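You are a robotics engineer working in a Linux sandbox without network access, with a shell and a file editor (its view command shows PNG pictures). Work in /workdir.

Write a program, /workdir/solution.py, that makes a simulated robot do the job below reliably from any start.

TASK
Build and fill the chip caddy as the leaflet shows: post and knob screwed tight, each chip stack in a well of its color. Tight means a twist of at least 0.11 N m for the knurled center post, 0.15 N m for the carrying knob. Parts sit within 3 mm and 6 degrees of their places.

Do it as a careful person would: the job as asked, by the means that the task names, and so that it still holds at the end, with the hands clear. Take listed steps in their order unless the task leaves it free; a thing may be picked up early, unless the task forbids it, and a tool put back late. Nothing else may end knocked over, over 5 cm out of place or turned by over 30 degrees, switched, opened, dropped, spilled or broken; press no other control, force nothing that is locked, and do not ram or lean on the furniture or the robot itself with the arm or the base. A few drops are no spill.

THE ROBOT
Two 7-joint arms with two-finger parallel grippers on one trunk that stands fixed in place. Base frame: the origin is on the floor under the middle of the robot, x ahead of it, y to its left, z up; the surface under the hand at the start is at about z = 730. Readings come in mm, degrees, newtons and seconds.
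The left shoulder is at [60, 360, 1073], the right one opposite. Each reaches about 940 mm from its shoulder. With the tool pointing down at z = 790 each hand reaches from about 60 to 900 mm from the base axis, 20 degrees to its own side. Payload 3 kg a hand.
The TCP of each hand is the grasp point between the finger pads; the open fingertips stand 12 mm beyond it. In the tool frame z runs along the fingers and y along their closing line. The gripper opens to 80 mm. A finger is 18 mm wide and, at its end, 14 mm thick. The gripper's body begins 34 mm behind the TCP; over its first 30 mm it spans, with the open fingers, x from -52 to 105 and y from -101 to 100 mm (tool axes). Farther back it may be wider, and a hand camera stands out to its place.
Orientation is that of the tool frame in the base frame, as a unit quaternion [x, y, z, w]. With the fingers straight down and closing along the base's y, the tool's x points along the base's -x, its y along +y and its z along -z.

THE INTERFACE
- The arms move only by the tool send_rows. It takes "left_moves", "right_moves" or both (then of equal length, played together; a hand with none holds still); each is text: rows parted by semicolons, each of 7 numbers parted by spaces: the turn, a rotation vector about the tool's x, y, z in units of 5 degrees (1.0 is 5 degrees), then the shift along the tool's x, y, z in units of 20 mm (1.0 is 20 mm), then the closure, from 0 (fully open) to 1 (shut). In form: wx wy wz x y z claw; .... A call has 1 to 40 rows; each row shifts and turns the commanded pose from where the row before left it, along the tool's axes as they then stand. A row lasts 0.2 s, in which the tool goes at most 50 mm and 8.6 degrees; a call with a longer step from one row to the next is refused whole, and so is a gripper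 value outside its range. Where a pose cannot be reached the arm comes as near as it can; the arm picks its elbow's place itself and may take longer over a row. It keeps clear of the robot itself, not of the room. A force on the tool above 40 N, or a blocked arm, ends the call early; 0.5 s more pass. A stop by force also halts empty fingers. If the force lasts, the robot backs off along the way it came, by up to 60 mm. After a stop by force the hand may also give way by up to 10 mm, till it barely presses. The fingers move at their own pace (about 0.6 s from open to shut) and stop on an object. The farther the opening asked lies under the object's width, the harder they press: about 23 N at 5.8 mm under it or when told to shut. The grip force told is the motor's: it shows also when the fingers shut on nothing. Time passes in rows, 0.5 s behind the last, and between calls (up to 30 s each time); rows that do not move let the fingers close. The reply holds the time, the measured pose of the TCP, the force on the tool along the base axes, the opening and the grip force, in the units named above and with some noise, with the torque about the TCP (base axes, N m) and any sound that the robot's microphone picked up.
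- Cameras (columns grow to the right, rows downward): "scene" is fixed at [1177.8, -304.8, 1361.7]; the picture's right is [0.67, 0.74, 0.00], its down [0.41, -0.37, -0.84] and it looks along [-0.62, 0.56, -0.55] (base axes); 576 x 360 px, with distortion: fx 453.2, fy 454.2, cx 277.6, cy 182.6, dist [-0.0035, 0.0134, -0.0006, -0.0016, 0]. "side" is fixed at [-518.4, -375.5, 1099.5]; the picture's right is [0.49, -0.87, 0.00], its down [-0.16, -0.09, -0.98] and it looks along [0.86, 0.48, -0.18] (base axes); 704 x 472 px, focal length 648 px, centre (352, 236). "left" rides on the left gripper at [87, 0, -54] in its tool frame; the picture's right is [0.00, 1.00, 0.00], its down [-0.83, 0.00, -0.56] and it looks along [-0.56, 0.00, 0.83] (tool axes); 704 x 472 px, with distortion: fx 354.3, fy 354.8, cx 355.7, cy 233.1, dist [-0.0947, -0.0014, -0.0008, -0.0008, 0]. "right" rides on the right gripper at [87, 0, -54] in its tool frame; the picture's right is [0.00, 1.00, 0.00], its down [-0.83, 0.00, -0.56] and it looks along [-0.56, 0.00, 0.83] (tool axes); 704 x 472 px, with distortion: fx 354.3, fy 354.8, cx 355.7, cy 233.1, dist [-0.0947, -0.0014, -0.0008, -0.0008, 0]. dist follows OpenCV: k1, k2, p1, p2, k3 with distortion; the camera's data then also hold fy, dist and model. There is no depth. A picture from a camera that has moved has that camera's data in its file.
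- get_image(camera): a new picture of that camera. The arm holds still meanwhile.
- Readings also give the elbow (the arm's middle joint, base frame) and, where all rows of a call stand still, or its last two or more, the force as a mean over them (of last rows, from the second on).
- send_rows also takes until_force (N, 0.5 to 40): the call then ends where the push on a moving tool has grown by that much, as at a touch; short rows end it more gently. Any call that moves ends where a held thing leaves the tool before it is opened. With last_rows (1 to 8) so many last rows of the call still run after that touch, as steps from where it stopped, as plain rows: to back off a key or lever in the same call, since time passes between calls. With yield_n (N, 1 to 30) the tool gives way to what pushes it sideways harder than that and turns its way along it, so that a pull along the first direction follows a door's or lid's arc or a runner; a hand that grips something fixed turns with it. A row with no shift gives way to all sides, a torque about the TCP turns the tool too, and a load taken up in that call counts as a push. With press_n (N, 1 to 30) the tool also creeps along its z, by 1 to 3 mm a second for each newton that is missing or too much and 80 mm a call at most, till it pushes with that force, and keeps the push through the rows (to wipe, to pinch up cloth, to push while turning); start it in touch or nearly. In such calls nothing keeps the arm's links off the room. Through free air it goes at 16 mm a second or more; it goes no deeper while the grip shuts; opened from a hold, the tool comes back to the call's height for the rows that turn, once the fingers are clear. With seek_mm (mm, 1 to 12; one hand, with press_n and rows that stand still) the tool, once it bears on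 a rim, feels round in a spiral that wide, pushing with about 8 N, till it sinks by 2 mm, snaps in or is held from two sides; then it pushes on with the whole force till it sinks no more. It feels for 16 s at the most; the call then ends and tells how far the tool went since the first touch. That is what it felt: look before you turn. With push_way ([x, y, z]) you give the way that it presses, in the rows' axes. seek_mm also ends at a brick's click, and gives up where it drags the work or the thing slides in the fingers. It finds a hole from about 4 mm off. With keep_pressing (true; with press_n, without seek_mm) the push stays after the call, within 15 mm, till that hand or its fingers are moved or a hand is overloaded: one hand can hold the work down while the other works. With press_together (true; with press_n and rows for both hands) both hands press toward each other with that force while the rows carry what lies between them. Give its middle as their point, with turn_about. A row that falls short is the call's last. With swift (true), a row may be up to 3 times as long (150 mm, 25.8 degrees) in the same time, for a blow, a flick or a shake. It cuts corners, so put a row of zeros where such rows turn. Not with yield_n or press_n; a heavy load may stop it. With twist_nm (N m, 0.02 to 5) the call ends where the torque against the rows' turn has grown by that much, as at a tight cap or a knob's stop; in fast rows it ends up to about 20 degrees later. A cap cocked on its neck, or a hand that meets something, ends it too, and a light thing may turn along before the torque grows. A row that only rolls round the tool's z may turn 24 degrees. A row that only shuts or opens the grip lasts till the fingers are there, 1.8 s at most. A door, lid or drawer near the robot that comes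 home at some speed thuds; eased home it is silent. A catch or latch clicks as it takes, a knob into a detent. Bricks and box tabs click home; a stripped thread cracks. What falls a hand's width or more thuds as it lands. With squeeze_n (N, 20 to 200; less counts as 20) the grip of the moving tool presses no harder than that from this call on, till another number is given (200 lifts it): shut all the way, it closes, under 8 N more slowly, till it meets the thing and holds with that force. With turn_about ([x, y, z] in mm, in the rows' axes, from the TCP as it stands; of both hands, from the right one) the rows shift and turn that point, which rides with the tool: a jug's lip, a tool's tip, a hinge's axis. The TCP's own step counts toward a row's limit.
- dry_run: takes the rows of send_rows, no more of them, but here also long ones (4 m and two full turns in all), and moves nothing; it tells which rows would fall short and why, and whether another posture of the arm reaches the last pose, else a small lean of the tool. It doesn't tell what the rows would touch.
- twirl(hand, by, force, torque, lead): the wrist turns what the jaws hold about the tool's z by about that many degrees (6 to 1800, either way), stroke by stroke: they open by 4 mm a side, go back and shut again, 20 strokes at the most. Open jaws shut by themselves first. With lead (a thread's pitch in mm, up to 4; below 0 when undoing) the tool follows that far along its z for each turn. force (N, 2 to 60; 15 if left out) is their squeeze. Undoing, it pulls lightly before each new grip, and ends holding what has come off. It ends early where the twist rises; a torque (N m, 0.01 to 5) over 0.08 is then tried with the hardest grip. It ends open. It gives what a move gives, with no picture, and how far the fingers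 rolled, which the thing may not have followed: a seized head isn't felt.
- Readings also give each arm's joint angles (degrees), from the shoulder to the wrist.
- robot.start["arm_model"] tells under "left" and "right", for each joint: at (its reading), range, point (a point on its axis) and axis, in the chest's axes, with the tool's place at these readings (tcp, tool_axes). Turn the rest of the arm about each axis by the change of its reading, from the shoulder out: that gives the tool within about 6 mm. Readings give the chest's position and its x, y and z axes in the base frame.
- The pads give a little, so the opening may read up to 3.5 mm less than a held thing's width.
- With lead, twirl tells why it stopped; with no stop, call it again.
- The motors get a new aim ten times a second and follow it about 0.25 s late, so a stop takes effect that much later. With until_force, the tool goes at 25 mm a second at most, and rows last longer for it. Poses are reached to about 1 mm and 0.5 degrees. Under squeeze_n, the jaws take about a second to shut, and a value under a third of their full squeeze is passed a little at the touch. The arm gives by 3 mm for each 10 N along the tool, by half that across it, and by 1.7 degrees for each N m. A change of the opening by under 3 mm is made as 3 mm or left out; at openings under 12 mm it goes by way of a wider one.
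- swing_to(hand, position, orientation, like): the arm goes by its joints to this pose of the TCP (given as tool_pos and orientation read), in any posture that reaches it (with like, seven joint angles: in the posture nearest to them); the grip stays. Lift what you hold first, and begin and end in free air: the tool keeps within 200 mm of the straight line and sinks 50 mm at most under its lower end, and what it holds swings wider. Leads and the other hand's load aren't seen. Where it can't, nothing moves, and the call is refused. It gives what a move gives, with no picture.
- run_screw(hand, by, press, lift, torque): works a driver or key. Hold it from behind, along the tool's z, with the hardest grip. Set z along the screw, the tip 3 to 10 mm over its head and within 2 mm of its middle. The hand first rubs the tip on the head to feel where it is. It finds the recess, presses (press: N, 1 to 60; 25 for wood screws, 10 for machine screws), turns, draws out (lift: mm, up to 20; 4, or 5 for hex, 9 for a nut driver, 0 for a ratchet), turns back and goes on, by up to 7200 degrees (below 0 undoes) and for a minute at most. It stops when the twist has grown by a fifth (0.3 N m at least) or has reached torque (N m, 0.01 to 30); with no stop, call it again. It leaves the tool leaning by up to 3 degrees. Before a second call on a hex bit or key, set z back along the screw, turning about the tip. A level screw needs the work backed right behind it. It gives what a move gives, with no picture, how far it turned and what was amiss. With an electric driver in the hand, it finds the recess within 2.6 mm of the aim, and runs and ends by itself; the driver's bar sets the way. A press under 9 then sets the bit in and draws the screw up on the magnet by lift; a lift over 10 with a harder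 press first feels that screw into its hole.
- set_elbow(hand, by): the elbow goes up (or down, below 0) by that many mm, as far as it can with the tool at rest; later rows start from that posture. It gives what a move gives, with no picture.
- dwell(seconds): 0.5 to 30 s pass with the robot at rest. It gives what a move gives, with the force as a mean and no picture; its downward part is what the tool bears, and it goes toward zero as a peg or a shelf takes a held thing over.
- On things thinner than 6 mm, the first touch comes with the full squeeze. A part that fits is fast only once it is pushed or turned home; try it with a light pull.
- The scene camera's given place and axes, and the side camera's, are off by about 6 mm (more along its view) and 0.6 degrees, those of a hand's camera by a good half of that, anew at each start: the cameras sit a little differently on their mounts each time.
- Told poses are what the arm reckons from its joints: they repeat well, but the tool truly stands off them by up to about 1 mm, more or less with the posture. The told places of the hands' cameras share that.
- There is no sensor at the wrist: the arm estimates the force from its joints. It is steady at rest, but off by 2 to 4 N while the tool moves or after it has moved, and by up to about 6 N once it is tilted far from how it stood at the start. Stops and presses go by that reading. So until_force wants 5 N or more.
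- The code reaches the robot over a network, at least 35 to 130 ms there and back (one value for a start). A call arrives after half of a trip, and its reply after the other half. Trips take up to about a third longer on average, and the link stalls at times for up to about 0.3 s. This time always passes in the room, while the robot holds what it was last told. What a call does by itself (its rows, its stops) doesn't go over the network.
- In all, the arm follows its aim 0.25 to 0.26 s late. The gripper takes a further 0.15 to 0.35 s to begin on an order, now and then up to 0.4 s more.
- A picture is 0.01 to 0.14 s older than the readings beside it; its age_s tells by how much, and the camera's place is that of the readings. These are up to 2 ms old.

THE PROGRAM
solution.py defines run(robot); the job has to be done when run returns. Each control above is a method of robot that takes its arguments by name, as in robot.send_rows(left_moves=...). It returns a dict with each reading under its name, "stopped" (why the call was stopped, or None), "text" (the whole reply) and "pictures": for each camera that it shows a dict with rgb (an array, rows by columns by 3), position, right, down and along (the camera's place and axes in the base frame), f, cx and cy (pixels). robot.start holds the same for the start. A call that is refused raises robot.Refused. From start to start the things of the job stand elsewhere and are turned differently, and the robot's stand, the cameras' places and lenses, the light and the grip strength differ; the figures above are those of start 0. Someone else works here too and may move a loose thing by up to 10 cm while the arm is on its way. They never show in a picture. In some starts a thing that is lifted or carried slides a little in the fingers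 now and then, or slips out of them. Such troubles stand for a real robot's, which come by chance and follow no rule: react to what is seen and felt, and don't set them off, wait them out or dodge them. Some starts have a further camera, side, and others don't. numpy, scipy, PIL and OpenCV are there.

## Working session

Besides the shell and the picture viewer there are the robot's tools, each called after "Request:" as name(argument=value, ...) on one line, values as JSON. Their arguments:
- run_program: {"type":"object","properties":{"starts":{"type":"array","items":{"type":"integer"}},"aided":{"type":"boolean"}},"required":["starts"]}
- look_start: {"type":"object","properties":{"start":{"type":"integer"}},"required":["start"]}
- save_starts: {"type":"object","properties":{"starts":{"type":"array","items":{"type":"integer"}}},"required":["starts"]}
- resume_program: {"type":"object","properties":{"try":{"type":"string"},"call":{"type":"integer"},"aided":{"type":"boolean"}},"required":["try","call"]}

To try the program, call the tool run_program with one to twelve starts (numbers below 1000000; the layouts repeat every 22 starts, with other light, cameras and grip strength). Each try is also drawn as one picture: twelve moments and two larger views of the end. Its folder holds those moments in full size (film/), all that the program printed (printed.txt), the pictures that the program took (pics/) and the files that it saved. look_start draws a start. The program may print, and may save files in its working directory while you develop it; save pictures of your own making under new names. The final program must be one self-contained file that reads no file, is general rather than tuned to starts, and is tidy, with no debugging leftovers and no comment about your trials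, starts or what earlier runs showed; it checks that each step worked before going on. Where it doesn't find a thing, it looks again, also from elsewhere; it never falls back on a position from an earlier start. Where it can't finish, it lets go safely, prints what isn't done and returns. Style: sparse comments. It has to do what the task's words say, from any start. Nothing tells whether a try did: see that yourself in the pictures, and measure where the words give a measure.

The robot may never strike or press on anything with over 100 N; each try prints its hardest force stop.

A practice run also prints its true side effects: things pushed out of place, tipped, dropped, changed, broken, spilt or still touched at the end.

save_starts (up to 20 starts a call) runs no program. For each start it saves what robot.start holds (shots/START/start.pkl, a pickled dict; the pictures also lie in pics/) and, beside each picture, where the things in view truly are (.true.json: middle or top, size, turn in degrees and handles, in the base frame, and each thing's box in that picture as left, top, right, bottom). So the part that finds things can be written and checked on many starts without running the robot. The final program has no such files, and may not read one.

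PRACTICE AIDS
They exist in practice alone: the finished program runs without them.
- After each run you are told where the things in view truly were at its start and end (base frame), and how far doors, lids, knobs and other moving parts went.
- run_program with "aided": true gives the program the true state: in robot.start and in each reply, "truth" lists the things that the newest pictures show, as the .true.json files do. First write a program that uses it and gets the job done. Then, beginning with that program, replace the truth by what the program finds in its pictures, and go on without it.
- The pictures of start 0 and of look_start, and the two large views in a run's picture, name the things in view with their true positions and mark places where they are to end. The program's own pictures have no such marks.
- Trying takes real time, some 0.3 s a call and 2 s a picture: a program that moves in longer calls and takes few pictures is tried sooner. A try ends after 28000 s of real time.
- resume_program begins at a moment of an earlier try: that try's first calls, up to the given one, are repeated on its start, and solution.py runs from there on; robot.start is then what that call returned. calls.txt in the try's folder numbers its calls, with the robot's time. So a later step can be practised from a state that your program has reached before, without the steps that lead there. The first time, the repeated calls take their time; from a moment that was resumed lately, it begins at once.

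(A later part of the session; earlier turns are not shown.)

```bash
cd /workdir; md5sum solution.py; wc -l src/*.py; cat src/65_moves.py
```

```text
9fbc7e8c29061dbd05df97c89fba7a9d  solution.py
   112 src/00_head.py
   180 src/10_shapes.py
   101 src/20_view.py
   101 src/25_fit.py
    66 src/30_linkage.py
   176 src/40_arm.py
   249 src/50_find.py
   111 src/55_relief.py
    58 src/60_plan.py
    60 src/62_route.py
   281 src/65_moves.py
   469 src/70_job.py
  1964 total
# ---------------------------------------------------------------- planning

GAPE, RELEASE = 10, 6  # how much wider than a part the fingers are before they take it, and after they let go
HOVER = 70  # from how far above a part the hand looks at it

# For each shape: the heights at which the pads may hold it, how far past its axis they may reach instead of all the
# way, the height of its balance point, and a cost per mm from there.
GRIPS = {STACK: ((42, 54, 64, 70, 76), (8,), 41.5, 0.03), DECK: ((45, 58, 68, 75, 80), (7.5,), 44.5, 0.015),
         PILLAR: ((25, 30, 34, 37), (6, 4.5), 25.5, 0), POST: ((12, 18, 25, 29, 33.8, 47, 58), (10, 8, 4.5), 20, 0.04),
         KNOB: ((27, 51, 53.5), (9, 5), 35, 0), PLATE: ((16.5,), (), 3, 0)}

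# Ways to hold a part: the tool's poses in its frame, the widths held, how much wider the fingers come, and the costs.
Grasps = namedtuple("Grasps", "poses widths gapes costs")


def one_grasp(place, width):
    return Grasps(place[None], np.array([width]), np.array([GAPE]), np.zeros(1))


@lru_cache
def grasps_of(shape, fine):
    heights, bites, balance, weight = GRIPS[shape]
    flat = shape is DECK
    leans = (12, 25, 38, 45, 52, 58, 64, 70, 76, 82, 90, 100, 115, 135) if fine else (15, 30, 45, 60, 75, 90)
    leans = [0] if shape is PLATE else [0, *leans, *np.negative(leans)]
    sides = (0, 90) if flat else range(0, 180, 15) if shape is PLATE else (0,)
    found = []
    for side, lean, height in itertools.product(sides, leans, heights):
        sine, cosine = np.abs([np.sin(np.radians(lean)), np.cos(np.radians(lean))])
        solid = next(solid for solid in shape.solids if solid[2] < height < solid[3])
        width = 2 * solid[5 if flat and side == 0 else 4]
        axis = np.outer(np.arange(solid[2], solid[3], 0.25), UP)
        deepest = PAD * (sine + cosine)
        for bite in [deepest] + [bite for bite in bites if bite < deepest - 1 and abs(lean) > 35]:
            pads = pose(turn(Y, lean) @ DOWN, ((deepest - bite) * np.sign(lean), 0, height))
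            tool = pose(turn(UP, side)) @ pads @ pose(p=-PAD_MIDDLE * UP)
            touching = 0.25 * np.sum(np.abs(carry(inverse(pads), axis)).max(1) < PAD)
            if touching > 8 and shape.distance(carry(tool, np.r_[HAND, finger_points(width + 2)])).min() > 0.5:
                cost = (4 * ramp(touching, 16, 8) ** 2 + (flat and side == 0)
                        + weight * abs(height - balance) * (0.2 + sine)
                        + (bite < deepest) * (3 * ramp(bite, 11, 6) ** 2 + 3 * ramp(bite, 6, 4.5)))
                found += [(tool, width, GAPE, cost), (tool, width, GAPE / 2, cost + 4)][:1 + (fine and abs(lean) > 70)]
    return Grasps(*map(np.array, zip(*found)))


class Access:
    """For each grasp of a part at a place, the best tool pose and posture of each arm, and their cost."""

    def __init__(self, part, room, arms, picking, grasps, step=7.5, whim=None, among=True):
        self.part, self.grasps = part, grasps
        frame, spins = part.place, np.arange(0.0, 360, 180 if part.shape in (DECK, PLATE) else step)
        if len(spins) > 2:
            frame = pose(along(frame[:3, 2]), frame[:3, 3])
        frames = frame @ pose(turn(UP, spins))
        if picking and part.reversible:
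            frames = np.concatenate([frames, frames @ part.shape.reversal])
        tools = frames[None] @ grasps.poses[:, None]
        tilt = angle(tools[..., :3, 2], -UP)
        roll = np.abs(angle(tools[..., :3, 1], UP) - 90)
        cost = np.where((tilt < 92) & (roll < 24) & np.reshape(among, (-1, 1)),
                        (0.5 if picking else 1) * (tilt / 45) ** 2 + roll / 8, np.inf)
        if whim:
            cost += whim(cost.shape)
        own = np.zeros(room.terrain.SIZE, np.float32)
        if picking:
            room.terrain.stamp(own, part.body)
        openings = grasps.widths + (grasps.gapes if picking else RELEASE)
        for opening in np.unique(openings):
            chosen = np.argwhere(np.isfinite(cost) & (openings == opening)[:, None])
            for some in np.array_split(chosen, len(chosen) // 300 + 1):
                cost[tuple(some.T)] += room.crowding(tools[tuple(some.T)], opening, own)

        # Poses that differ by only a few mm share one look at the arm's posture.
        chosen = np.isfinite(cost)
        keys = np.c_[tools[chosen][:, :3, :2].reshape(-1, 6) * 50, tools[chosen][:, :3, 3] / 12].round()
        _, first, alike = np.unique(keys, axis=0, return_index=True, return_inverse=True)
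        distinct, self.ways = tools[chosen][first], {}
        for arm in arms:
            joints, total = np.zeros(cost.shape + (7,)), cost.copy()
            found, strain = arm.postures(distinct, room, step=10)

            # Close to the shoulder the hand may be unable to rise.
            cramped = np.flatnonzero(np.isfinite(strain) & ((found[:, 3] > 135) | (found[:, 5] < 0)))
            higher, risen = arm.postures(moved(distinct[cramped], (HOVER + 20) * UP), room, found[cramped], 10)
            drift = np.abs(higher - found[cramped]).max(1)
            strain[cramped] += np.where(np.isfinite(risen) & (drift < 50), 1.5 * ramp(drift, 20, 50), np.inf)
            joints[chosen] = found[alike]
            total[chosen] += strain[alike] + 0.35 * (arm.side == "right")
            best = np.arange(len(cost)), total.argmin(1)
            self.ways[arm] = total[best], tools[best], joints[best]
        self.costs = np.min([way[0] for way in self.ways.values()], 0) + grasps.costs
        self.cost = self.costs.min()


class Transfer:
    """The best way to take a part from one place and put it at another with one arm."""

    def __init__(self, source, target):
        self.part, self.target, self.cost = source.part, target.part, np.inf
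        poses, widths, gapes, costs = source.grasps
        for arm, (picking, picks, pick_joints) in source.ways.items():
            putting, puts, put_joints = target.ways[arm]
            total = picking + putting + costs
            k = total.argmin()
            if total[k] < self.cost:
                self.cost, self.arm, self.grasp, self.width, self.gape = total[k], arm, poses[k], widths[k], gapes[k]
                self.pick, self.pick_joints = picks[k], pick_joints[k]
                self.put, self.put_joints = puts[k], put_joints[k]


def cheapest(transfers):
    return min(transfers, key=lambda transfer: transfer.cost, default=None)


class Planner:
    """Chooses the next move: a part to its seat, or to a spot where it is easier to take, or out of the way."""

    EASY, DETOUR, HARD = 7.0, 3.0, 19.0

    def __init__(self, terrain, parts, arms, setbacks):
        self.terrain, self.parts, self.arms, self.breadth = terrain, parts, arms, 4
        self.room = lru_cache(4)(lambda *gone: Room(terrain, [part for part in parts if part not in gone]))
        random = np.random.default_rng(setbacks)
        self.whim = (lambda shape: random.random(shape) * min(setbacks, 4)) if setbacks else None

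    def access(self, part, picking, fine, gone, among=True):
        return Access(part, self.room(*gone), self.arms, picking, grasps_of(part.shape, fine),
                      7.5 if fine and (picking or part.seat is not None) else 15, self.whim, among)

    def source(self, part, fine, *gone):
        return self.access(part, True, fine, (part, *gone))

    def shift(self, source, rest, fine):
        """The cheapest transfer to a free spot."""
        transfer = Transfer(source, self.access(rest, False, fine, (source.part,), np.isfinite(source.costs)))
        transfer.cost += self.risk(rest)
        return transfer

    def risk(self, rest):
        """The cost of the chance that a part topples, or rolls off the table."""
        terrain = self.terrain
        cost = 3 * ramp(terrain.inland[terrain.cells(rest.centre)], 75, 35)
        if rest.shape is DECK or rest.tilt < 45:
            return cost + 1.5 * (rest.shape is PILLAR)
        way = rest.centre + np.outer(np.arange(-70, 71, 7), unit(np.cross(rest.place[:3, 2], UP)))
        return cost + 1 + 4 * np.any(terrain.inland[terrain.cells(way)] == 0)

    def spots(self, part, spared):
        """Points of bare ground within easy reach, with as much space around them as there is."""
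        terrain = self.terrain
        points = grid(*(np.arange(*ends, 12.0) for ends in TABLE.T), [0])
        cells = terrain.cells(points)
        points[:, 2] = terrain.level[cells]
        space = terrain.depth_in(terrain.fixed < terrain.level + 40)[cells] - 30
        for other in self.parts:
            if other is not part:
                radius = np.hypot(*(other.body - other.centre)[:, :2].T).max() + (90 if other is spared else 0)
                space = np.minimum(space, np.hypot(*(points - other.centre)[:, :2].T) - radius)
        reach = np.min([np.hypot(*(points - arm.linkage.shoulder)[:, :2].T) + 60 * (arm.side == "right")
                        for arm in self.arms], 0)
        bare = terrain.room[cells] - part.shape.radius
        merit = (np.minimum(space, 90) + np.minimum(bare, 30) + np.minimum(terrain.inland[cells], 75)
                 + 10 * (points[:, 2] > points[:, 2].min()) - ((reach - 520) / 35) ** 2)
        merit[(bare < 8) | (space < part.shape.radius + 25) | (reach > 780)] = -np.inf
        while np.isfinite(merit.max()):
            spot = points[merit.argmax()]
            merit[np.linalg.norm(points - spot, axis=1) < 60] = -np.inf
            yield spot

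    def rests(self, part, lying, spared=None):
        """The part as it would stand, or lie, at a few free spots."""
        headings = range(0, 180 if part.reversible else 360, 45) if lying or part.shape is DECK else (0,)
        for spot, heading in itertools.product(itertools.islice(self.spots(part, spared), self.breadth), headings):
            rest = Part(part.name, pose(turn(UP, heading) @ turn(X, lying * (80 if part.shape is KNOB else 90))))
            rest.place = moved(rest.place, spot - (*rest.centre[:2], rest.lowest))
            under = self.terrain.cells(rest.body)
            if np.ptp(self.terrain.level[under]) < 1 and self.terrain.room[under].min() > 5:
                yield rest

    def placing(self, arm, targets):
        """For the part as the arm holds it: the first of the targets that it can go to, the tool's pose and joints."""
        part, self.breadth = arm.load, 8
        standing, lying = (self.rests(part, lying) for lying in (False, True))
        for target in itertools.chain(targets, standing, sorted(lying, key=self.risk), [Part(part.name, arm.origin)]):
            (cost,), (tool,), (joints,) = Access(target, self.room(part), [arm], False,
                                                 one_grasp(arm.grasp, arm.opening)).ways[arm]
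            if np.isfinite(cost):
                return target, tool, joints
        raise Trouble(f"there is no place to put the {part.name}")

    def aside(self, source, fine, spared=None):
        """The cheapest transfer of a part to any free spot."""
        for lying in (False, True) if np.isfinite(source.cost) else ():
            best = cheapest(self.shift(source, rest, fine) for rest in self.rests(source.part, lying, spared))
            if best and np.isfinite(best.cost):
                return best
        return None

    def detour(self, source, targets, fine, limit):
        """The first move of the cheapest way to a seat by way of free spots, and the cost of the whole way."""
        part, best, stands = source.part, None, []
        for rest in self.rests(part, False):
            plain = self.source(rest, False, part)
            onward = min(Transfer(plain, target(False)).cost for target in targets) + self.risk(rest) + self.DETOUR
            if onward + source.cost < limit:
                stands.append((self.access(rest, False, fine, (part,)), onward))
        for stand, onward in stands:
            first = Transfer(source, stand)
            if first.cost + onward < limit:
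                best, limit = first, first.cost + onward
        ends = stands + [(target(fine), 0) for target in targets]
        for rest in self.rests(part, True) if fine and part.tilt > 45 and ends else ():
            if source.cost + self.risk(rest) + 2 * self.DETOUR < limit:
                first = self.shift(source, rest, fine)
                if first.cost + 2 * self.DETOUR < limit:
                    again = self.source(rest, fine, part)
                    cost = first.cost + self.DETOUR + min(Transfer(again, end).cost + onward for end, onward in ends)
                    if cost < limit:
                        best, limit = first, cost
        return best, limit

    def clearing(self, part, depth=2):
        """A transfer that takes one of the part's neighbours out of the hand's way."""
        near = sorted((other for other in self.parts if other is not part and other.shape.size < 100
                       and other.seat is None and np.linalg.norm(other.centre - part.centre) < 190),
                      key=lambda other: -np.linalg.norm(other.centre - part.centre))
        limit = self.source(part, True, *near).cost + 3
        if not np.isfinite(limit):
            return None
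        for other in near:
            rest = [gone for gone in near if gone is not other]
            if self.source(part, True, *rest).cost < limit:
                near = rest
        for fine in (False, True):
            best = cheapest(filter(None, (self.aside(self.source(other, fine), fine, part) for other in near)))
            if best:
                return best
        return cheapest(filter(None, (self.clearing(other, depth - 1) for other in near if depth)))

    def securing(self):
        """A transfer to a safe spot for a knob that lies with its head on the mat's edge, where it may roll off."""
        for knob in self.parts:
            if knob.shape is KNOB and 60 < knob.tilt < 76:
                head = knob.body[KNOB.body[:, 2] > 45]
                if np.ptp(self.terrain.level[self.terrain.cells(head[head[:, 2].argmin()] + 6 * circle(12))]) > 1:
                    transfer = self.aside(self.source(knob, True), True)
                    return transfer if transfer and transfer.cost < self.HARD else None
        return None

    def next_move(self, parts, seats):
        """The next transfer toward filling the seats with the parts."""
        best, least = None, np.inf
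        gone = parts if len(parts) == 1 else ()
        targets = [lru_cache(partial(self.access, seat, False, gone=gone)) for seat in seats]
        for fine in (False, True):
            sources = [self.source(part, fine) for part in parts]
            table = [[Transfer(source, target(fine)) if source.part.name == seat.name else None
                      for seat, target in zip(seats, targets)] for source in sources]

            # The seats that allow the most grasps are kept for the parts that are hard to take.
            ease = [8 * np.isfinite([way[0] for way in target(fine).ways.values()]).mean() for target in targets]
            pairs = linear_sum_assignment([[min(t.cost + kept, 28) if t else 99 for t, kept in zip(row, ease)]
                                           for row in table])
            direct = cheapest(filter(None, (table[i][j] for i, j in zip(*pairs))))
            if direct.cost < least:
                best, least = direct, direct.cost
            for source in sorted(sources, key=lambda source: source.cost):
                if least > self.EASY and source.cost + self.DETOUR + 2 < least:
                    own = [target for seat, target in zip(seats, targets) if seat.name == source.part.name]
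                    first, least = self.detour(source, own, fine, least)
                    best = first or best
            if least < self.EASY:
                break
        if least > self.HARD:
            best = cheapest(filter(None, map(self.clearing, parts))) or best
        if least > self.HARD and self.breadth < 14 and (best is None or best.cost > self.HARD):
            self.breadth = 14
            return self.next_move(parts, seats)
        if best is None:
            raise Trouble(f"there is no way to bring the {parts[0].name} to its place")
        return best
```

```bash
cd /workdir; cat src/70_job.py
```

```text
# ---------------------------------------------------------------- the job

def seats_of(name, height, places=((0, 0, 0),)):
    return [(name, pose(p=at + height * UP)) for at in places]


def wells_of(*colours):
    return [(f"{colour} stack", pose(p=at - WELL_DEPTH * UP)) for colour, at in WELLS if colour in colours]


# The steps of the leaflet: the parts of each, with their poses on the base.
STEPS = [seats_of("post", 0), seats_of("pillar", -SOCKET_DEPTH, SOCKETS), seats_of("plate", PLATE_LEVEL),
         seats_of("deck", -POCKET_DEPTH, POCKETS), wells_of("red", "white"), wells_of("blue", "green"),
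         seats_of("knob", PLATE_LEVEL + PLATE.high)]

# The heights above its seat at which a part can catch on a rim, and below what height it has gone in.
ENTRIES = {POST: ([13], 9.5), PILLAR: ([6], 3.2), PLATE: ([32, 8], 3.5), DECK: ([49.5, 8], 3.5),
           STACK: ([50, 9.5], 3.5), KNOB: ([11.3], 9.9)}
SLIDE = 24  # how far a part may have slid down in the fingers unseen

# Where to feel for a hole: first close by, then farther out.
SEARCHES = [np.r_[0.8 * circle(6), 1.6 * circle(8, 15)], np.r_[1.2 * circle(6, 30), 2.1 * circle(10), 3 * circle(14)]]

# For the screwed parts: the twist in N m, with a margin over what counts as tight, the push in N that goes with it,
# how far above their seats they rest on their threads, and at what height and width they are held to be turned.
Screw = namedtuple("Screw", "twist press rise height width")
SCREWS = {POST: Screw(0.16, 10, 6, 36.5, 23.4), KNOB: Screw(0.2, 6, 8, 53.5, 37.4)}

PARKS = {"left": (330, 360, 1290), "right": (380, -450, 1100)}


class Job:
    def __init__(self, robot):
        readings = dict(robot.start)
        self.left, self.right = self.arms = [Arm(robot, side, readings) for side in ("left", "right")]
        self.parts, self.tight, self.bumps = [], [], np.zeros((0, 3))
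        self.terrain = self.ground = None
        self.setbacks = self.surveys = 0

    @property
    def base(self):
        return self.parts[0]

    @property
    def planner(self):
        return Planner(self.terrain, self.parts, self.arms, self.setbacks)

    def vacancies(self, step):
        return [Part(name, self.base.place @ seat, seat) for name, seat in step
                if not any(part.seat is seat for part in self.parts)]

    def slack(self, step):
        """The parts of this step that are on their threads but not yet tight."""
        return [part for part in self.parts for _, seat in step
                if part.seat is seat and part.shape in SCREWS and part not in self.tight]

    # ------------------------------------------------------------ getting about

    def travel(self, arm, goal, joints=None):
        """Brings the hand to a pose in free air: straight up, over everything, and straight down."""
        room = self.terrain and Room(self.terrain, [part for part in self.parts if part is not arm.load])
        if joints is None:
            (joints,), (cost,) = arm.postures(goal[None], room)
            if not np.isfinite(cost):
                raise Trouble(f"the {arm.side} hand cannot reach that pose")
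        if not room and arm.swing(goal, joints, 0):
            return
        step = 14 if arm.load else 24
        for attempt in range(4 if room else 0):
            route = Router(arm, room, self.ground, attempt).route(goal, joints)
            if route:
                if route[0].tool[2, 3] > arm.pose[2, 3] + 2:
                    arm.go(route[0].tool, step=step)
                if all(arm.swing(*stop) for stop in route[1:]):
                    return arm.go(goal, step=step) if route[-1].tool[2, 3] > goal[2, 3] + 1 else None
        raise Refusal(f"there is no clear way for the {arm.side} hand")

    def park(self, arm):
        goal = pose(DOWN, PARKS[arm.side])
        if apart(arm.pose, goal)[0] > 10:
            self.travel(arm, goal)

    def make_room_for(self, arm):
        self.park(self.right if arm is self.left else self.left)

    # ------------------------------------------------------------ looking

    def pictures(self, arm, stations):
        """Pictures from those of the stations (eye, target, heading) that the arm can get to."""
        views = []
        for station in stations:
            try:
                self.travel(arm, arm.aimed(*station))
            except Trouble:
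                continue
            views.append(arm.picture())
        return views

    def glances(self, arm, point, count):
        """Pictures of a point from above, from sides as far apart as the arm allows."""
        outward = unit((point - arm.linkage.shoulder) * (1, 1, 0))
        turns = turn(UP, np.arange(0.0, 360, 30)) @ DOWN
        R = np.concatenate([turn(np.cross(outward, UP), lean) @ turns for lean in (0, 25)])
        tools = pose(R, point - 125 * R[:, :, 2])
        room = Room(self.terrain, self.parts)
        joints, cost = arm.postures(tools, room)
        cost[room.gap(carry(tools, np.concatenate([HAND, finger_points(80)])), 16) < 15] = np.inf
        eyes, views = (tools @ arm.camera)[:, :3, 3], []
        while len(views) < count and np.isfinite(cost.min()):
            k = cost.argmin()
            self.travel(arm, tools[k], joints[k])
            views.append(arm.picture())
            cost += 4 * ramp(np.linalg.norm(eyes - eyes[k], axis=1), 140, 0)
        return views

    def survey(self):
        """Looks over the whole table and brings the places of all parts up to date."""
        left, right = self.arms
        shift = np.array([(0, 0, 0), (25, -30, -25), (-20, -15, -10)][self.surveys % 3])
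        self.surveys += 1
        rows = ((310, (330, 200, 70)), (480, (-20, 100, 220, 340)), (640, (330, 210, 90)))
        self.make_room_for(left)
        left.open_to(80)
        views = self.pictures(left, [(shift + (x, y, 1140), (x + 110, y, 740), X) for x, ys in rows for y in ys]
                              + [(shift + (880, y, 1130), (820, y, 740), -X) for y in (130, 240, 350)])
        self.find_caddy(views)
        centre = self.base.place[:3, 3]
        views += self.pictures(left, [(centre + eye, centre, heading) for eye, heading in (
            ((0, 20, 280), -Y), ((0, 0, 280), X), ((-150, 0, 230), X), ((-40, -150, 230), Y + 0.3 * X))])
        self.calibrate(left, views)

        self.make_room_for(right)
        right.open_to(80)
        more = self.pictures(right, [(centre + eye, centre, heading) for eye, heading in (
            ((-80, -80, 260), X), ((-150, -60, 230), X), ((-40, -170, 230), Y + 0.3 * X))]
            + [(shift + (x, -130, 1080), (x + 110, -50, 740), X) for x in (500, 660)]
            + [(shift + (870, y, 1080), (810, y + 60, 740), -X) for y in (-130, -20)])
        self.calibrate(right, more)
        self.take_stock(views + more)
        self.terrain = Terrain(views + more, self.ground, self.parts)
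        self.terrain.stamp(self.terrain.fixed, self.bumps)

    def find_caddy(self, views):
        """Finds the base, wherever it stands now."""
        if self.parts and self.track_caddy(views, 4):
            return
        level = self.base.place[2, 3] if self.parts else TABLE_HEIGHT + MAT + BASE_HEIGHT
        self.parts = self.parts or [Part("base", np.eye(4), np.eye(4))]
        guide = self.guide
        rough = spot_base(views, level) if guide is self.base else spot_plate(views, level + PLATE_LEVEL)
        if guide.place[:3, 0] @ rough[:3, 0] < 0:
            rough = rough @ pose(turn(UP, 180))
        place, _ = fit(guide.shape, rough, views, [10, 10, 3, 0.01, 0.01, 5], reaches=(8, 5, 3))
        self.set_caddy(place)
        if self.ground and not self.track_caddy(views, 3):
            raise Trouble("the base was not found")

    def calibrate(self, arm, views):
        """Learns from the base's outline how a camera sits on its hand, and from its wells the camera's white."""
        if arm.white is None:
            doubt = 5 if arm is self.left else 1
            place, quality = fit(BASE, self.base.place, views, [doubt, doubt, doubt / 2, 0.01, 0.01, doubt / 3],
                                 reaches=(6, 4, 3, 2, 1.2, 1, 1), arm=arm)
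            if quality < 0.4:
                arm.mount = np.eye(4)
                raise Trouble("the base was not found")
            arm.white = white_of(views, place)
            for view in views:
                view.mask_fingers()
            if arm is self.left:
                self.base.place, self.ground = place, place[2, 3] - BASE_HEIGHT - MAT

    @property
    def guide(self):
        """The part that shows best where the caddy stands."""
        return next((part for part in self.parts if part.shape is PLATE and part.seat is not None), self.base)

    def set_caddy(self, place):
        """Moves the base and all that is on it, so that the guide is at this place."""
        change = place @ np.linalg.inv(self.guide.place)
        for part in self.parts:
            if part.seat is not None:
                part.place = change @ part.place

    def track_caddy(self, views, doubt):
        """Follows small shifts of the caddy; tells whether it was seen."""
        guide = self.guide
        others = [part for part in self.parts if part is not guide and part is not self.base]
        reaches = [r for r in (12, 9, 6, 4, 2.5) if r <= 1.5 * doubt] + [1.5, 1, 1]
        place, guide.quality = fit(guide.shape, guide.place, views, [doubt, doubt, 0.5, 0.01, 0.01, doubt / 1.5],
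                                   others, reaches)
        if guide.quality > 0.4:
            self.set_caddy(place)
        return guide.quality > 0.4

    def is_there(self, part, views, doubt):
        """Fits the part anew, if the views show it near its place."""
        before = part.place
        refine(part, views, self.parts, self.ground, doubt)
        if is_shown(part, views, self.parts):
            return True
        part.place = before
        return False

    def is_seated(self, seat, views):
        """Whether the views show a part of the right kind in this seat."""
        home = self.base.place @ seat.seat
        others = [part for part in self.parts if part.seat is not seat.seat and not part.overlaps(seat)]
        rise = SCREWS[seat.shape].rise if seat.shape in SCREWS and seat not in self.tight else 0
        seat.place, seat.quality = fit(seat.shape, moved(home, 0.7 * rise * UP), views, [1.5, 1.5, 3, 1.5, 1.5, 1.5],
                                       others, (4, 2.5, 1.5, 1, 1))
        off = seat.centre - carry(home, seat.shape.middle[None])[0]
        return (is_shown(seat, views, others) and seat.offset(home)[1] < 5
                and np.hypot(*off[:2]) < 2.6 and off[2] < rise + (5 if seat.shape in (STACK, DECK) else 2.9))

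    def take_stock(self, views):
        """Keeps the parts that are still where they were, and looks for the others."""
        for part in self.parts[1:]:
            if part.seat is None:
                there = not part.dropped and self.is_there(part, views, 3)
            else:
                under_plate = self.guide is not self.base and part.shape in (POST, PILLAR, PLATE)
                there = under_plate or self.is_seated(part, views)
            if not there:
                self.parts.remove(part)
        for step in STEPS:
            self.parts += [seat for seat in self.vacancies(step)
                           if self.missing(seat.name) and self.is_seated(seat, views)]
            if self.vacancies(step):
                break
        if self.missing("plate"):
            plate = Part("plate", spot_plate(views, self.ground + MAT))
            if self.is_there(plate, views, 4):
                self.parts.append(plate)

        # What is not on the table may have fallen on the plate, or on what stands in it.
        zones = [(TABLE, self.ground)]
        if self.guide is not self.base:
            x, y, z = self.guide.place[:3, 3]
            zones += [(np.add.outer((-150, 150), (x, y)), z + rise) for rise in (-4, 25)]
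        for least, (box, ground) in itertools.product((0.56, 0.5, 0.45), zones):
            names = [name for name in KINDS if self.missing(name) and name != "plate"]
            if names:
                finder = Finder(views, box, ground, self.parts, names)
                for name in names:
                    finder.find(name, self.missing(name), least)
        for part in self.parts:
            if part.seat is None:
                refine(part, views, self.parts, self.ground, 1.5)

    def missing(self, name):
        return KINDS[name][2] - sum(part.name == name for part in self.parts)

    def check_surroundings(self, view):
        """Makes sure that the loose parts which the view shows well have not been moved."""
        for part in self.parts:
            if (part.seat is None and part is not view.arm.load and np.linalg.norm(part.centre - view.eye) < 320
                    and sightings(part, [view], self.parts)[0] > 0.7 and colouring(part, [view], self.parts) < 0.15
                    and fit(part.shape, part.place, [view], [1.5] * 6, set(self.parts) - {part})[1] < 0.5):
                raise Trouble(f"the {part.name} is no longer where it was")

    def track_load(self, view, proof=1.0):
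        """Finds how the held part sits between the fingers."""
        arm, part = view.arm, view.arm.load
        part.place = view.tool @ inverse(arm.grasp)
        refine_held(part, view, [other for other in self.parts if other is not part], proof)
        arm.grasp = inverse(part.place) @ view.tool

    # ------------------------------------------------------------ handling

    def reach_for(self, arm, part, tool, joints, opening):
        """Puts the open fingers around a part; tells the tool's pose there, or None if the part has shifted."""
        self.make_room_for(arm)
        self.travel(arm, moved(tool, HOVER * UP), joints)
        arm.open_to(80)
        view, before = arm.picture(), part.place
        if not self.is_there(part, [view], 2.5) and not self.is_there(part, self.glances(arm, part.centre, 3), 5):
            raise Trouble(f"the {part.name} is no longer where it was")
        self.check_surroundings(view)
        if np.any(part.offset(before) > (5, 7)):
            return None
        tool = part.place @ inverse(before) @ tool
        if np.any(apart(arm.pose, view.tool) > 3):
            self.travel(arm, moved(tool, HOVER * UP), joints)
        arm.claw = 1 - opening / 80
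        arm.go(moved(tool, HOVER * UP))
        arm.open_to(opening)
        if arm.feel(moved(tool, -UP), 3.5) > 3.5:
            tips = carry(arm.pose, finger_points(opening))
            self.bumps = np.r_[self.bumps, tips[tips[:, 2] < min(tips[:, 2].min() + 2, self.ground + 25)]]
            raise Trouble(f"the hand met something on its way to the {part.name}")
        return tool

    def take(self, transfer):
        """Picks up the part; tells whether it did."""
        arm, part = transfer.arm, transfer.part
        tool = self.reach_for(arm, part, transfer.pick, transfer.pick_joints, transfer.width + transfer.gape)
        if tool is None:
            return False
        arm.open_to(0)
        if abs(arm.opening - transfer.width) > 4:
            arm.open_to(transfer.width + transfer.gape)
            self.parts.remove(part)
            raise Trouble(f"the fingers did not get hold of the {part.name}")
        arm.load, arm.grasp, arm.origin = part, transfer.grasp @ inverse(tool) @ arm.pose, part.place
        arm.rise(35, 10)
        self.track_load(arm.picture())
        return True

    def tool_for(self, arm, target):
        """The tool's pose, near its present one, that has the held part at the target."""
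        now, goal = arm.pose @ inverse(arm.grasp), target.place
        spin = angle_about(goal[:3, 2], goal[:3, 0], now[:3, 0])
        return goal @ pose(turn(UP, 180 * round(spin / 180) if target.shape in (DECK, PLATE) else spin)) @ arm.grasp

    def put(self, arm, target, tool=None, joints=None):
        """Puts the held part in a seat or on a free spot, or, if it now sits too badly for that, on another spot."""
        part = arm.load
        tries = 0
        for _ in range(4):
            if tool is None:
                target, tool, joints = self.planner.placing(arm, [target] if target else [])
            seated = target.seat is not None
            self.travel(arm, moved(tool, (seated * ENTRIES[part.shape][0][0] + SLIDE) * UP), joints)
            view, planned = arm.picture(), tool
            self.track_load(view, 0.25 if tries else 1.0)
            if seated:
                if not self.track_caddy([view], 1.5) and not self.track_caddy([view], 8):
                    raise Trouble("the caddy is no longer where it was")
                target.place = self.base.place @ target.seat
            self.check_surroundings(view)
            tool = self.tool_for(arm, target)
            if np.any(apart(tool, planned) > (7, 5)):
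                tool = None
            elif self.insert(arm, tool, tries) if seated else arm.touch_down(tool, SLIDE, 3) < SLIDE - 2:
                arm.open_to(arm.opening + RELEASE)
                arm.rise(HOVER, 15)
                arm.open_to(80)
                return self.confirm(arm, part, target)
            elif tries:
                break
            else:
                tries += 1
        raise Trouble(f"the {part.name} did not go into its place")

    def insert(self, arm, tool, tries):
        """Lowers the held part into its seat; on a rim, tries a little to each side. Tells whether it went in."""
        rims, inside = ENTRIES[arm.load.shape]
        top, unsure = rims[0], tries > 0 or arm.load.shape in SCREWS
        height = SLIDE if unsure else arm.touch_down(tool, top + SLIDE, inside)
        if unsure or height > inside and np.abs(np.subtract(rims, height)).min() > 2:
            # The rim beside the hole tells how far the part has slid along its axis.
            beside = moved(tool, 6 * unit(tool[:3, 1] * (1, 1, 0)))
            tool = moved(tool, (arm.touch_down(beside, top + min(height + 3, SLIDE), 0) - top) * UP)
            height = arm.touch_down(tool, top + 3, inside)
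        for offset in SEARCHES[tries]:
            if height > inside:
                height = arm.touch_down(moved(tool, offset), height + 2, inside, height)
        if height > inside:
            arm.rise(top + SLIDE - height)
        return height <= inside

    def confirm(self, arm, part, target):
        """Makes sure that a part that was let go is where it should be."""
        if target.seat is not None:
            part.seat, part.place = target.seat, target.place
        for look in (lambda: [arm.picture()], lambda: self.glances(arm, part.centre, 3)):
            views = look()
            if target.seat is None:
                if self.is_there(part, views, 4):
                    return
            elif self.track_caddy(views, 2) and self.is_seated(part, views):
                return
        raise Trouble(f"the {part.name} did not stay where it was put")

    def tighten(self, part):
        """Screws down a part that sits on its thread."""
        least, press, _, height, width = SCREWS[part.shape]
        grasps = one_grasp(pose(DOWN, (0, 0, height + PAD_MIDDLE)), width)
        room = Room(self.terrain, [other for other in self.parts if other is not part])
        ways = Access(part, room, self.arms, True, grasps).ways
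        arm = min(ways, key=lambda arm: ways[arm][0][0])
        (cost,), (tool,), (joints,) = ways[arm]
        if not np.isfinite(cost):
            raise Trouble(f"there is no room to turn the {part.name}")
        tool = self.reach_for(arm, part, tool, joints, width + GAPE)
        if tool is None:
            return
        tool = pose(along(-UP, tool[:3, 0]), tool[:3, 3])
        if part.shape is POST:
            # The palm has to clear the post's shaft, or it would turn the post back between strokes.
            arm.feel(moved(tool, -11 * UP), 0)
            tool[2, 3] = arm.pose[2, 3] + 2.5
        twist = arm.screw(tool, (self.base.place @ part.seat)[2, 3] + height + PAD_MIDDLE - 2, least, press)
        arm.rise(HOVER, 15)
        arm.open_to(80)
        if twist < least:
            raise Trouble(f"the {part.name} did not get tight")
        self.tight.append(part)
        views = self.glances(arm, part.centre, 3)
        if not (self.track_caddy(views, 6) and self.is_seated(part, views)):
            self.tight.remove(part)
            raise Trouble(f"the {part.name} is not down on its seat")
        print(f"The {part.name} is tight at {twist:.2f} N m.")

    # ------------------------------------------------------------ the steps

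    def advance(self, step):
        """Makes one move toward finishing a step."""
        seats = self.vacancies(step)
        if not seats:
            return self.tighten(self.slack(step)[0])
        parts = [part for part in self.parts if part.seat is None and any(part.name == seat.name for seat in seats)]
        if not parts:
            raise Trouble(f"the {seats[0].name} was not found")
        planner = self.planner
        transfer = step is not STEPS[-1] and planner.securing() or planner.next_move(parts, seats)
        if self.take(transfer):
            self.put(transfer.arm, transfer.target, transfer.put, transfer.put_joints)

    def withdraw(self, arm):
        """Puts down what the hand holds, lets go, and lifts the hand clear."""
        with suppress(*FAULTS):
            if arm.load:
                self.put(arm, None)
        with suppress(Trouble):
            if arm.load:
                arm.feel(moved(arm.pose, (self.ground - arm.pose[2, 3]) * UP), 0)
        with suppress(Trouble):
            if arm.pose[2, 3] < TABLE_HEIGHT + 200:
                arm.open_to(min(arm.opening + RELEASE, 80))
                arm.move(moved(arm.pose, min(TABLE_HEIGHT + 200 - arm.pose[2, 3], 90) * UP), 15)
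            arm.open_to(80)

    def unfinished(self):
        return [step for step in STEPS if not self.parts or self.vacancies(step) or self.slack(step)]

    def build(self):
        """Works through the steps; after a setback it looks over the table anew."""
        informed, moves, in_a_row = self.terrain is not None, 0, 0
        while self.setbacks < 14 and in_a_row < 5 and moves < 70:
            try:
                if not informed:
                    self.survey()
                    informed = True
                if not self.unfinished():
                    return
                moves += 1
                self.advance(self.unfinished()[0])
                in_a_row = 0
            except FAULTS as trouble:
                print(f"Setback: {trouble}.")
                informed &= isinstance(trouble, Refusal) and not in_a_row
                in_a_row += 1
                self.setbacks += 1
                for arm in self.arms:
                    self.withdraw(arm)

    def finish(self):
        self.build()
        for arm in self.arms:
            with suppress(*FAULTS):
                self.park(arm)
        for step in self.unfinished():
            print("Not done:", ", ".join(name for name, _ in step))


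def run(robot):
    Job(robot).finish()
```

```bash
cd /workdir; cat src/00_head.py src/60_plan.py src/40_arm.py
```

```text
"""Builds and fills the chip caddy: post, pillars, guide plate, decks, chip stacks, knob.

Lengths are in mm and angles in degrees; poses are 4x4 matrices in the robot's base frame.
"""
import itertools
from collections import namedtuple
from contextlib import suppress
from functools import cached_property, lru_cache, partial

import cv2
import numpy as np
from scipy.ndimage import gaussian_filter
from scipy.optimize import linear_sum_assignment
from scipy.spatial import cKDTree
from scipy.spatial.transform import Rotation

X, Y, UP = np.eye(3)
TABLE = np.array([[200.0, -300.0], [1040.0, 560.0]])  # corners of the area that is searched
TABLE_HEIGHT = 730.0


class Trouble(Exception):
    """A step did not work out as planned."""


class Refusal(Trouble):
    """A move could not be begun; nothing was disturbed."""


FAULTS = Trouble, ValueError, IndexError, cv2.error  # all but the first come of pictures that show too little


# ---------------------------------------------------------------- geometry

def unit(v):
    v = np.asarray(v, float)
    return v / np.maximum(np.linalg.norm(v, axis=-1, keepdims=True), 1e-12)


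def rotation(vector):
    return Rotation.from_rotvec(vector, degrees=True).as_matrix()


def rotation_vector(R):
    return Rotation.from_matrix(R).as_rotvec(degrees=True)


def turn(axis, angle):
    return rotation(np.multiply.outer(angle, axis))


def pose(R=np.eye(3), p=(0, 0, 0)):
    R, p = np.asarray(R, float), np.asarray(p, float)
    T = np.zeros(np.broadcast_shapes(R.shape[:-2], p.shape[:-1]) + (4, 4))
    T[..., :3, :3], T[..., :3, 3], T[..., 3, 3] = R, p, 1
    return T


def inverse(T):
    R = np.swapaxes(T[..., :3, :3], -1, -2)
    return pose(R, -(R @ T[..., :3, 3:])[..., 0])


def carry(T, points):
    return points @ np.swapaxes(T[..., :3, :3], -1, -2) + T[..., None, :3, 3]


def moved(T, shift):
    return pose(T[..., :3, :3], T[..., :3, 3] + shift)


def apart(A, B):
    """The distance and the angle between two poses."""
    return np.array([np.linalg.norm(A[:3, 3] - B[:3, 3]), np.linalg.norm(rotation_vector(A[:3, :3].T @ B[:3, :3]))])


def angle(a, b):
    return np.degrees(np.arccos(np.clip(np.sum(unit(a) * unit(b), -1), -1, 1)))


def angle_about(axis, a, b):
    return np.degrees(np.arctan2(np.cross(a, b) @ axis, np.sum(a * b, -1) - (a @ axis) * (b @ axis)))


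def along(z, x=None):
    """A rotation with the given z axis and its x axis near the given direction."""
    z = unit(z)
    if x is None:
        x = np.where(np.abs(z[..., 2:]) > 0.8, X, UP)
    y = unit(np.cross(z, x))
    return np.stack([np.cross(y, z), y, np.broadcast_to(z, y.shape)], -1)


def between(A, B, share):
    swing = rotation_vector(A[:3, :3].T @ B[:3, :3])
    return pose(A[:3, :3] @ turn(swing, share), A[:3, 3] + np.multiply.outer(share, B[:3, 3] - A[:3, 3]))


def grid(*axes):
    return np.stack(np.meshgrid(*axes, indexing="ij"), -1).reshape(-1, len(axes)).astype(float)


def span(low, high, step):
    return np.linspace(low, high, int(np.ceil(abs(high - low) / step)) + 1)


def circle(count, phase=0.0):
    a = np.radians(phase + np.arange(count) * 360 / count)
    return np.stack([np.cos(a), np.sin(a), 0 * a], -1)


DOWN = np.diag([-1.0, 1.0, -1.0])
# ---------------------------------------------------------------- room for the hand

def shell(low, high, step):
    """Points on the faces of a box."""
    points = grid(*[span(a, b, step) for a, b in zip(low, high)])
    return points[((points == low) | (points == high)).any(1)]


# The gripper's body, the box on its back, the camera's bracket and the camera, in the tool frame.
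HAND = np.concatenate([shell((-32, -101, -100), (32, 101, -34), 10), shell((-52, -18, -78), (-32, 18, -40), 9),
                       shell((32, -16, -78), (84, 16, -56), 9),
                       carry(pose(turn(Y, -34), (86, 0, -60)), shell((-13, -17, -13), (13, 17, 13), 8))])
HAND = np.concatenate([HAND[(HAND[:, 2] > -80) | (np.abs(HAND[:, 0]) == 32)], grid(span(-32, 32, 4), [0], [-34])])


@lru_cache
def finger_points(opening):
    sections = np.array(FINGER[::-1], float)
    points = []
    for z in span(*sections[[0, -1], 0], 4):
        half, inner, outer = (np.interp(z, sections[:, 0], column) for column in sections.T[1:])
        ring = grid(span(-half, half, 4.5), span(inner, outer, 4.7) + opening / 2, [z])
        points.append(ring[(np.abs(ring[:, 0]) == half) | np.isin(ring[:, 1], ring[[0, -1], 1]) | (z == FINGER[0][0])])
    return np.concatenate([np.concatenate(points) * (1, side, 1) for side in (1, -1)])


class Room:
    """The terrain with parts on it. Hands and parts come and go straight up and down."""

    def __init__(self, terrain, parts):
        self.terrain = terrain
        heights = terrain.fixed.copy()
        for part in parts:
            terrain.stamp(heights, part.body)
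        self.widened = {margin: cv2.dilate(heights, disc(margin / terrain.CELL)) for margin in (2, 6, 10, 16)}
        self.widened[44] = cv2.dilate(heights, np.ones((45, 45)))

    def gap(self, points, margin):
        """How far the lowest of each set of points is above what lies within the margin of them."""
        return np.min(points[..., 2] - self.widened[margin][self.terrain.cells(points)], -1)

    def admits(self, links, spare=62):
        """Whether the points along each forearm stay clear of the wall, and so far above all else."""
        return (self.gap(links, 44) > spare) & (links[..., 1].max(-1) < self.terrain.wall - 28)

    def crowding(self, tools, opening, own):
        """The cost of how little room the hand has at each pose, beside a part of the given heights."""
        terrain, fingers = self.terrain, finger_points(opening)
        points = carry(tools.astype(np.float32), np.concatenate([fingers, HAND]).astype(np.float32))
        cells, z = np.ravel_multi_index(terrain.cells(points), terrain.SIZE), points[..., 2]

        def gaps(which, margins):
            return {margin: np.min(z[:, which] - self.widened[margin].take(cells[:, which]), 1) for margin in margins}

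        finger, hand = gaps(np.s_[:len(fingers)], (2, 6, 10)), gaps(np.s_[len(fingers):], (6, 10, 16))
        cost = (2 * (finger[6] < 0) + 0.6 * (finger[10] < 0) + 1.5 * (hand[10] < 8) + 0.4 * (hand[16] < 14)
                + np.max(terrain.litter.take(cells) * (z < terrain.level.take(cells) + 11), 1))
        return np.where((finger[2] < 0) | (hand[6] < 4) | (np.min(z - own.take(cells), 1) < 1.5), np.inf, cost)
# ---------------------------------------------------------------- arm control

# The joints are kept between these angles: the elbow stays bent and the wrist does not flip over.
EASY_JOINTS = np.array([[-140, -180, -140, 20, -140, -8, -360], [140, 180, 140, 168, 140, 180, 360]])


class Arm:
    """One arm with its gripper and camera; the readings are shared by both arms."""

    def __init__(self, robot, side, readings):
        self.robot, self.side, self.readings = robot, side, readings
        chest = pose(np.array(readings["chest axes"]).T, readings["chest position"])
        self.linkage = Linkage(readings["arm_model"][side], chest)
        self.camera = inverse(self.pose) @ camera_pose(readings["pictures"][side])
        self.mount, self.white = np.eye(4), None
        self.claw, self.load, self.grasp, self.origin = 0.0, None, None, None

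    def reading(self, name):
        return self.readings[f"{self.side}_{name}"]

    @property
    def pose(self):
        return pose(Rotation.from_quat(self.reading("orientation")).as_matrix(), self.reading("tool_pos"))

    @property
    def joints(self):
        return np.array(self.reading("joint angles"))

    @property
    def opening(self):
        return self.reading("grip_width")

    def postures(self, tools, room=None, near=None, step=4.0):
        """For each tool pose the best joint angles, or those that the arm drifts to from near ones, and their cost."""
        linkage = self.linkage
        joints, which = linkage.postures(tools, step)
        spare = np.minimum(joints - linkage.low, linkage.high - joints)
        margin = 7 if near is None else 2
        usable = ((spare > margin) & (joints > EASY_JOINTS[0] + margin) & (joints < EASY_JOINTS[1] - margin)).all(1)
        joints, which, spare = joints[usable], which[usable], spare[usable]
        links = linkage.forward(joints)[1]
        elbow = (links[:, 0] - linkage.shoulder) * (1, np.sign(linkage.shoulder[1]), 1)
        change = np.abs(joints - np.broadcast_to(self.joints if near is None else near, (len(tools), 7))[which]).max(1)
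        cost = (np.sum(ramp(spare, 35, 7) ** 2, 1) * 1.5 + ramp(joints[:, 3], 68, 27) ** 3 * 6
                + ramp(joints[:, 5], 25, 0) + ramp(joints[:, 3], 148, 162) * 2 + ramp(elbow[:, 2], 260, -60) * 2
                + ramp(elbow[:, 1], 40, 200) * 2 + ramp(elbow[:, 1], -160, -300) * 2
                + change / (300 if near is None else 12))
        blocked = np.where(room.admits(links, 62 if near is None else 52), 0, np.inf) if room else 0
        order = np.lexsort((cost + blocked if near is None else cost, which))
        reached, first = np.unique(which[order], return_index=True)
        best, costs = np.zeros((len(tools), 7)), np.full(len(tools), np.inf)
        best[reached], costs[reached] = joints[order[first]], (cost + blocked)[order[first]]
        return best, costs

    def call(self, control, **arguments):
        try:
            reply = getattr(self.robot, control)(**arguments)
        except self.robot.Refused as reason:
            raise Refusal(f"{control} was refused: {reason}")
        self.readings.update(reply)
        if self.load:
            self.load.place = self.pose @ inverse(self.grasp)
            if self.opening < 3 or self.reading("grip_force") < 3:
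                lost, self.load = self.load, None
                lost.dropped = True
                raise Trouble(f"the {lost.name} slipped out of the hand")
        return reply.get("stopped")

    def send(self, rows, **options):
        """Plays the rows; tells why they were stopped, if they were."""
        for first in range(0, len(rows), 40):
            text = ";".join(" ".join(f"{v:.5f}" for v in (*row, self.claw)) for row in rows[first:first + 40])
            stopped = self.call("send_rows", **{f"{self.side}_moves": text}, **options)
            if stopped:
                return stopped
        return None

    def move(self, goal, step=30.0, gently=0.0, **options):
        """Goes straight to the goal, over the last so many mm in short rows."""
        start = self.pose
        distance, swing = apart(start, goal)
        slow = min(gently / max(distance, 1e-6), 1)
        shares = np.unique(np.r_[span(0, 1 - slow, 1 / max(distance / step, swing / 6, 1)),
                                 span(1 - slow, 1, 1 / max(distance / 1.6, swing / 6, 1))])
        path = between(start, goal, shares)
        steps = inverse(path[:-1]) @ path[1:]
        return self.send(np.c_[rotation_vector(steps[:, :3, :3]) / 5, steps[:, :3, 3] / 20], **options)

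    def go(self, goal, within=4.0, step=30.0):
        """Goes through free air to the goal, and makes up for what the joints lag behind."""
        for _ in range(2):
            stopped = self.move(goal, step)
            if stopped or apart(self.pose, goal)[0] < within:
                break
        if stopped or np.any(apart(self.pose, goal) > (4, 3)):
            raise Trouble(f"the {self.side} hand did not get where it was sent")

    def feel(self, goal, enough, gently=12.0, short=np.inf):
        """Goes toward the goal till it is near enough, or stops no nearer than before; tells how far short it is."""
        for _ in range(5):
            self.move(goal, 5, gently, until_force=6)
            before, short = short, apart(self.pose, goal)[0]
            if short < enough or before - short < 0.55:
                break
        return short

    def rise(self, by, step=12.0):
        self.go(moved(self.pose, by * UP), step=step)

    def touch_down(self, tool, start, enough, last=np.inf):
        """Comes down on a pose from so high above it till something bears; tells how high above it that is."""
        climb = tool[2, 3] + start - self.pose[2, 3]
        if climb > 2.5:
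            self.rise(climb)
        self.go(moved(tool, start * UP), within=0.9)
        return self.feel(moved(tool, -10 * UP), enough + 10, np.inf, last + 10) - 10

    def hold(self, rows=1, **options):
        return self.send(np.zeros((rows, 6)), **options)

    def open_to(self, width, **options):
        self.claw, self.load = float(np.clip(1 - width / 80, 0, 1)), None
        if abs(self.opening - width) > 1:
            self.hold(**options)

    def roll(self, by, step, spare=35, **options):
        """Turns about the tool's axis, as far as that keeps the wrist so many degrees from its end."""
        linkage = self.linkage
        end = linkage.high if by * linkage.axis[6] @ linkage.home[:3, 2] > 0 else linkage.low
        size = np.clip(abs(end[6] - self.joints[6]) - spare, 0, abs(by))
        count = int(size / step) + 1
        return self.send(np.tile((0, 0, np.sign(by) * size / count / 5, 0, 0, 0), (count, 1)), **options)

    def screw(self, tool, floor, least, press):
        """Turns what stands between the fingers, following it down to a height, till it bears a twist; tells that."""
        width, firm = self.opening, 0
        for _ in range(26):
            self.go(tool, within=1)
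            self.roll(-250, 23)
            # A light grip slips before the thread comes to harm; the push keeps the base from turning along.
            self.open_to(0, squeeze_n=int(np.clip(19 + 3 * firm, 22, 34)))
            start = self.pose
            seated = self.roll(240, 15.1, press_n=8, twist_nm=0.15)
            if seated:
                self.roll(20, 2.1, 12, press_n=press)
            height = max(tool[2, 3] + self.pose[2, 3] - start[2, 3] + 0.25, floor)
            tool, twist = moved(self.pose, (height - self.pose[2, 3]) * UP), self.reading("torque")[2]
            self.open_to(width, squeeze_n=200)
            twist -= self.reading("torque")[2]
            self.send(np.array([(0, 0, 0, 0, 0, -3.2 / 20)]))
            firm += bool(seated) and twist > 0.1
            if seated and twist > least + 0.05 * (firm < 2):
                return twist
        return 0.0

    def swing(self, goal, joints, halvings=3):
        """Goes by the joints, in shorter legs where the robot finds no way in one; tells whether it got there."""
        try:
            stopped = self.call("swing_to", hand=self.side, position=goal[:3, 3].tolist(), like=joints.tolist(),
                                orientation=Rotation.from_matrix(goal[:3, :3]).as_quat().tolist())
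        except Refusal:
            middle = (self.joints + joints) / 2
            legs = (self.linkage.forward(middle[None])[0][0], middle), (goal, joints)
            return halvings > 0 and all(self.swing(*leg, halvings - 1) for leg in legs)
        if stopped:
            raise Trouble(f"the {self.side} arm was stopped on its way")
        return True

    def picture(self):
        self.call("get_image", camera=self.side)
        return View(self.readings["pictures"][self.side], self)

    def aimed(self, eye, target, heading):
        """The tool pose that puts the camera at the eye, with the fingers toward the heading."""
        R = along(np.subtract(target, eye), np.cross(heading, np.subtract(target, eye)))
        return pose(R, eye) @ inverse(self.camera)
```

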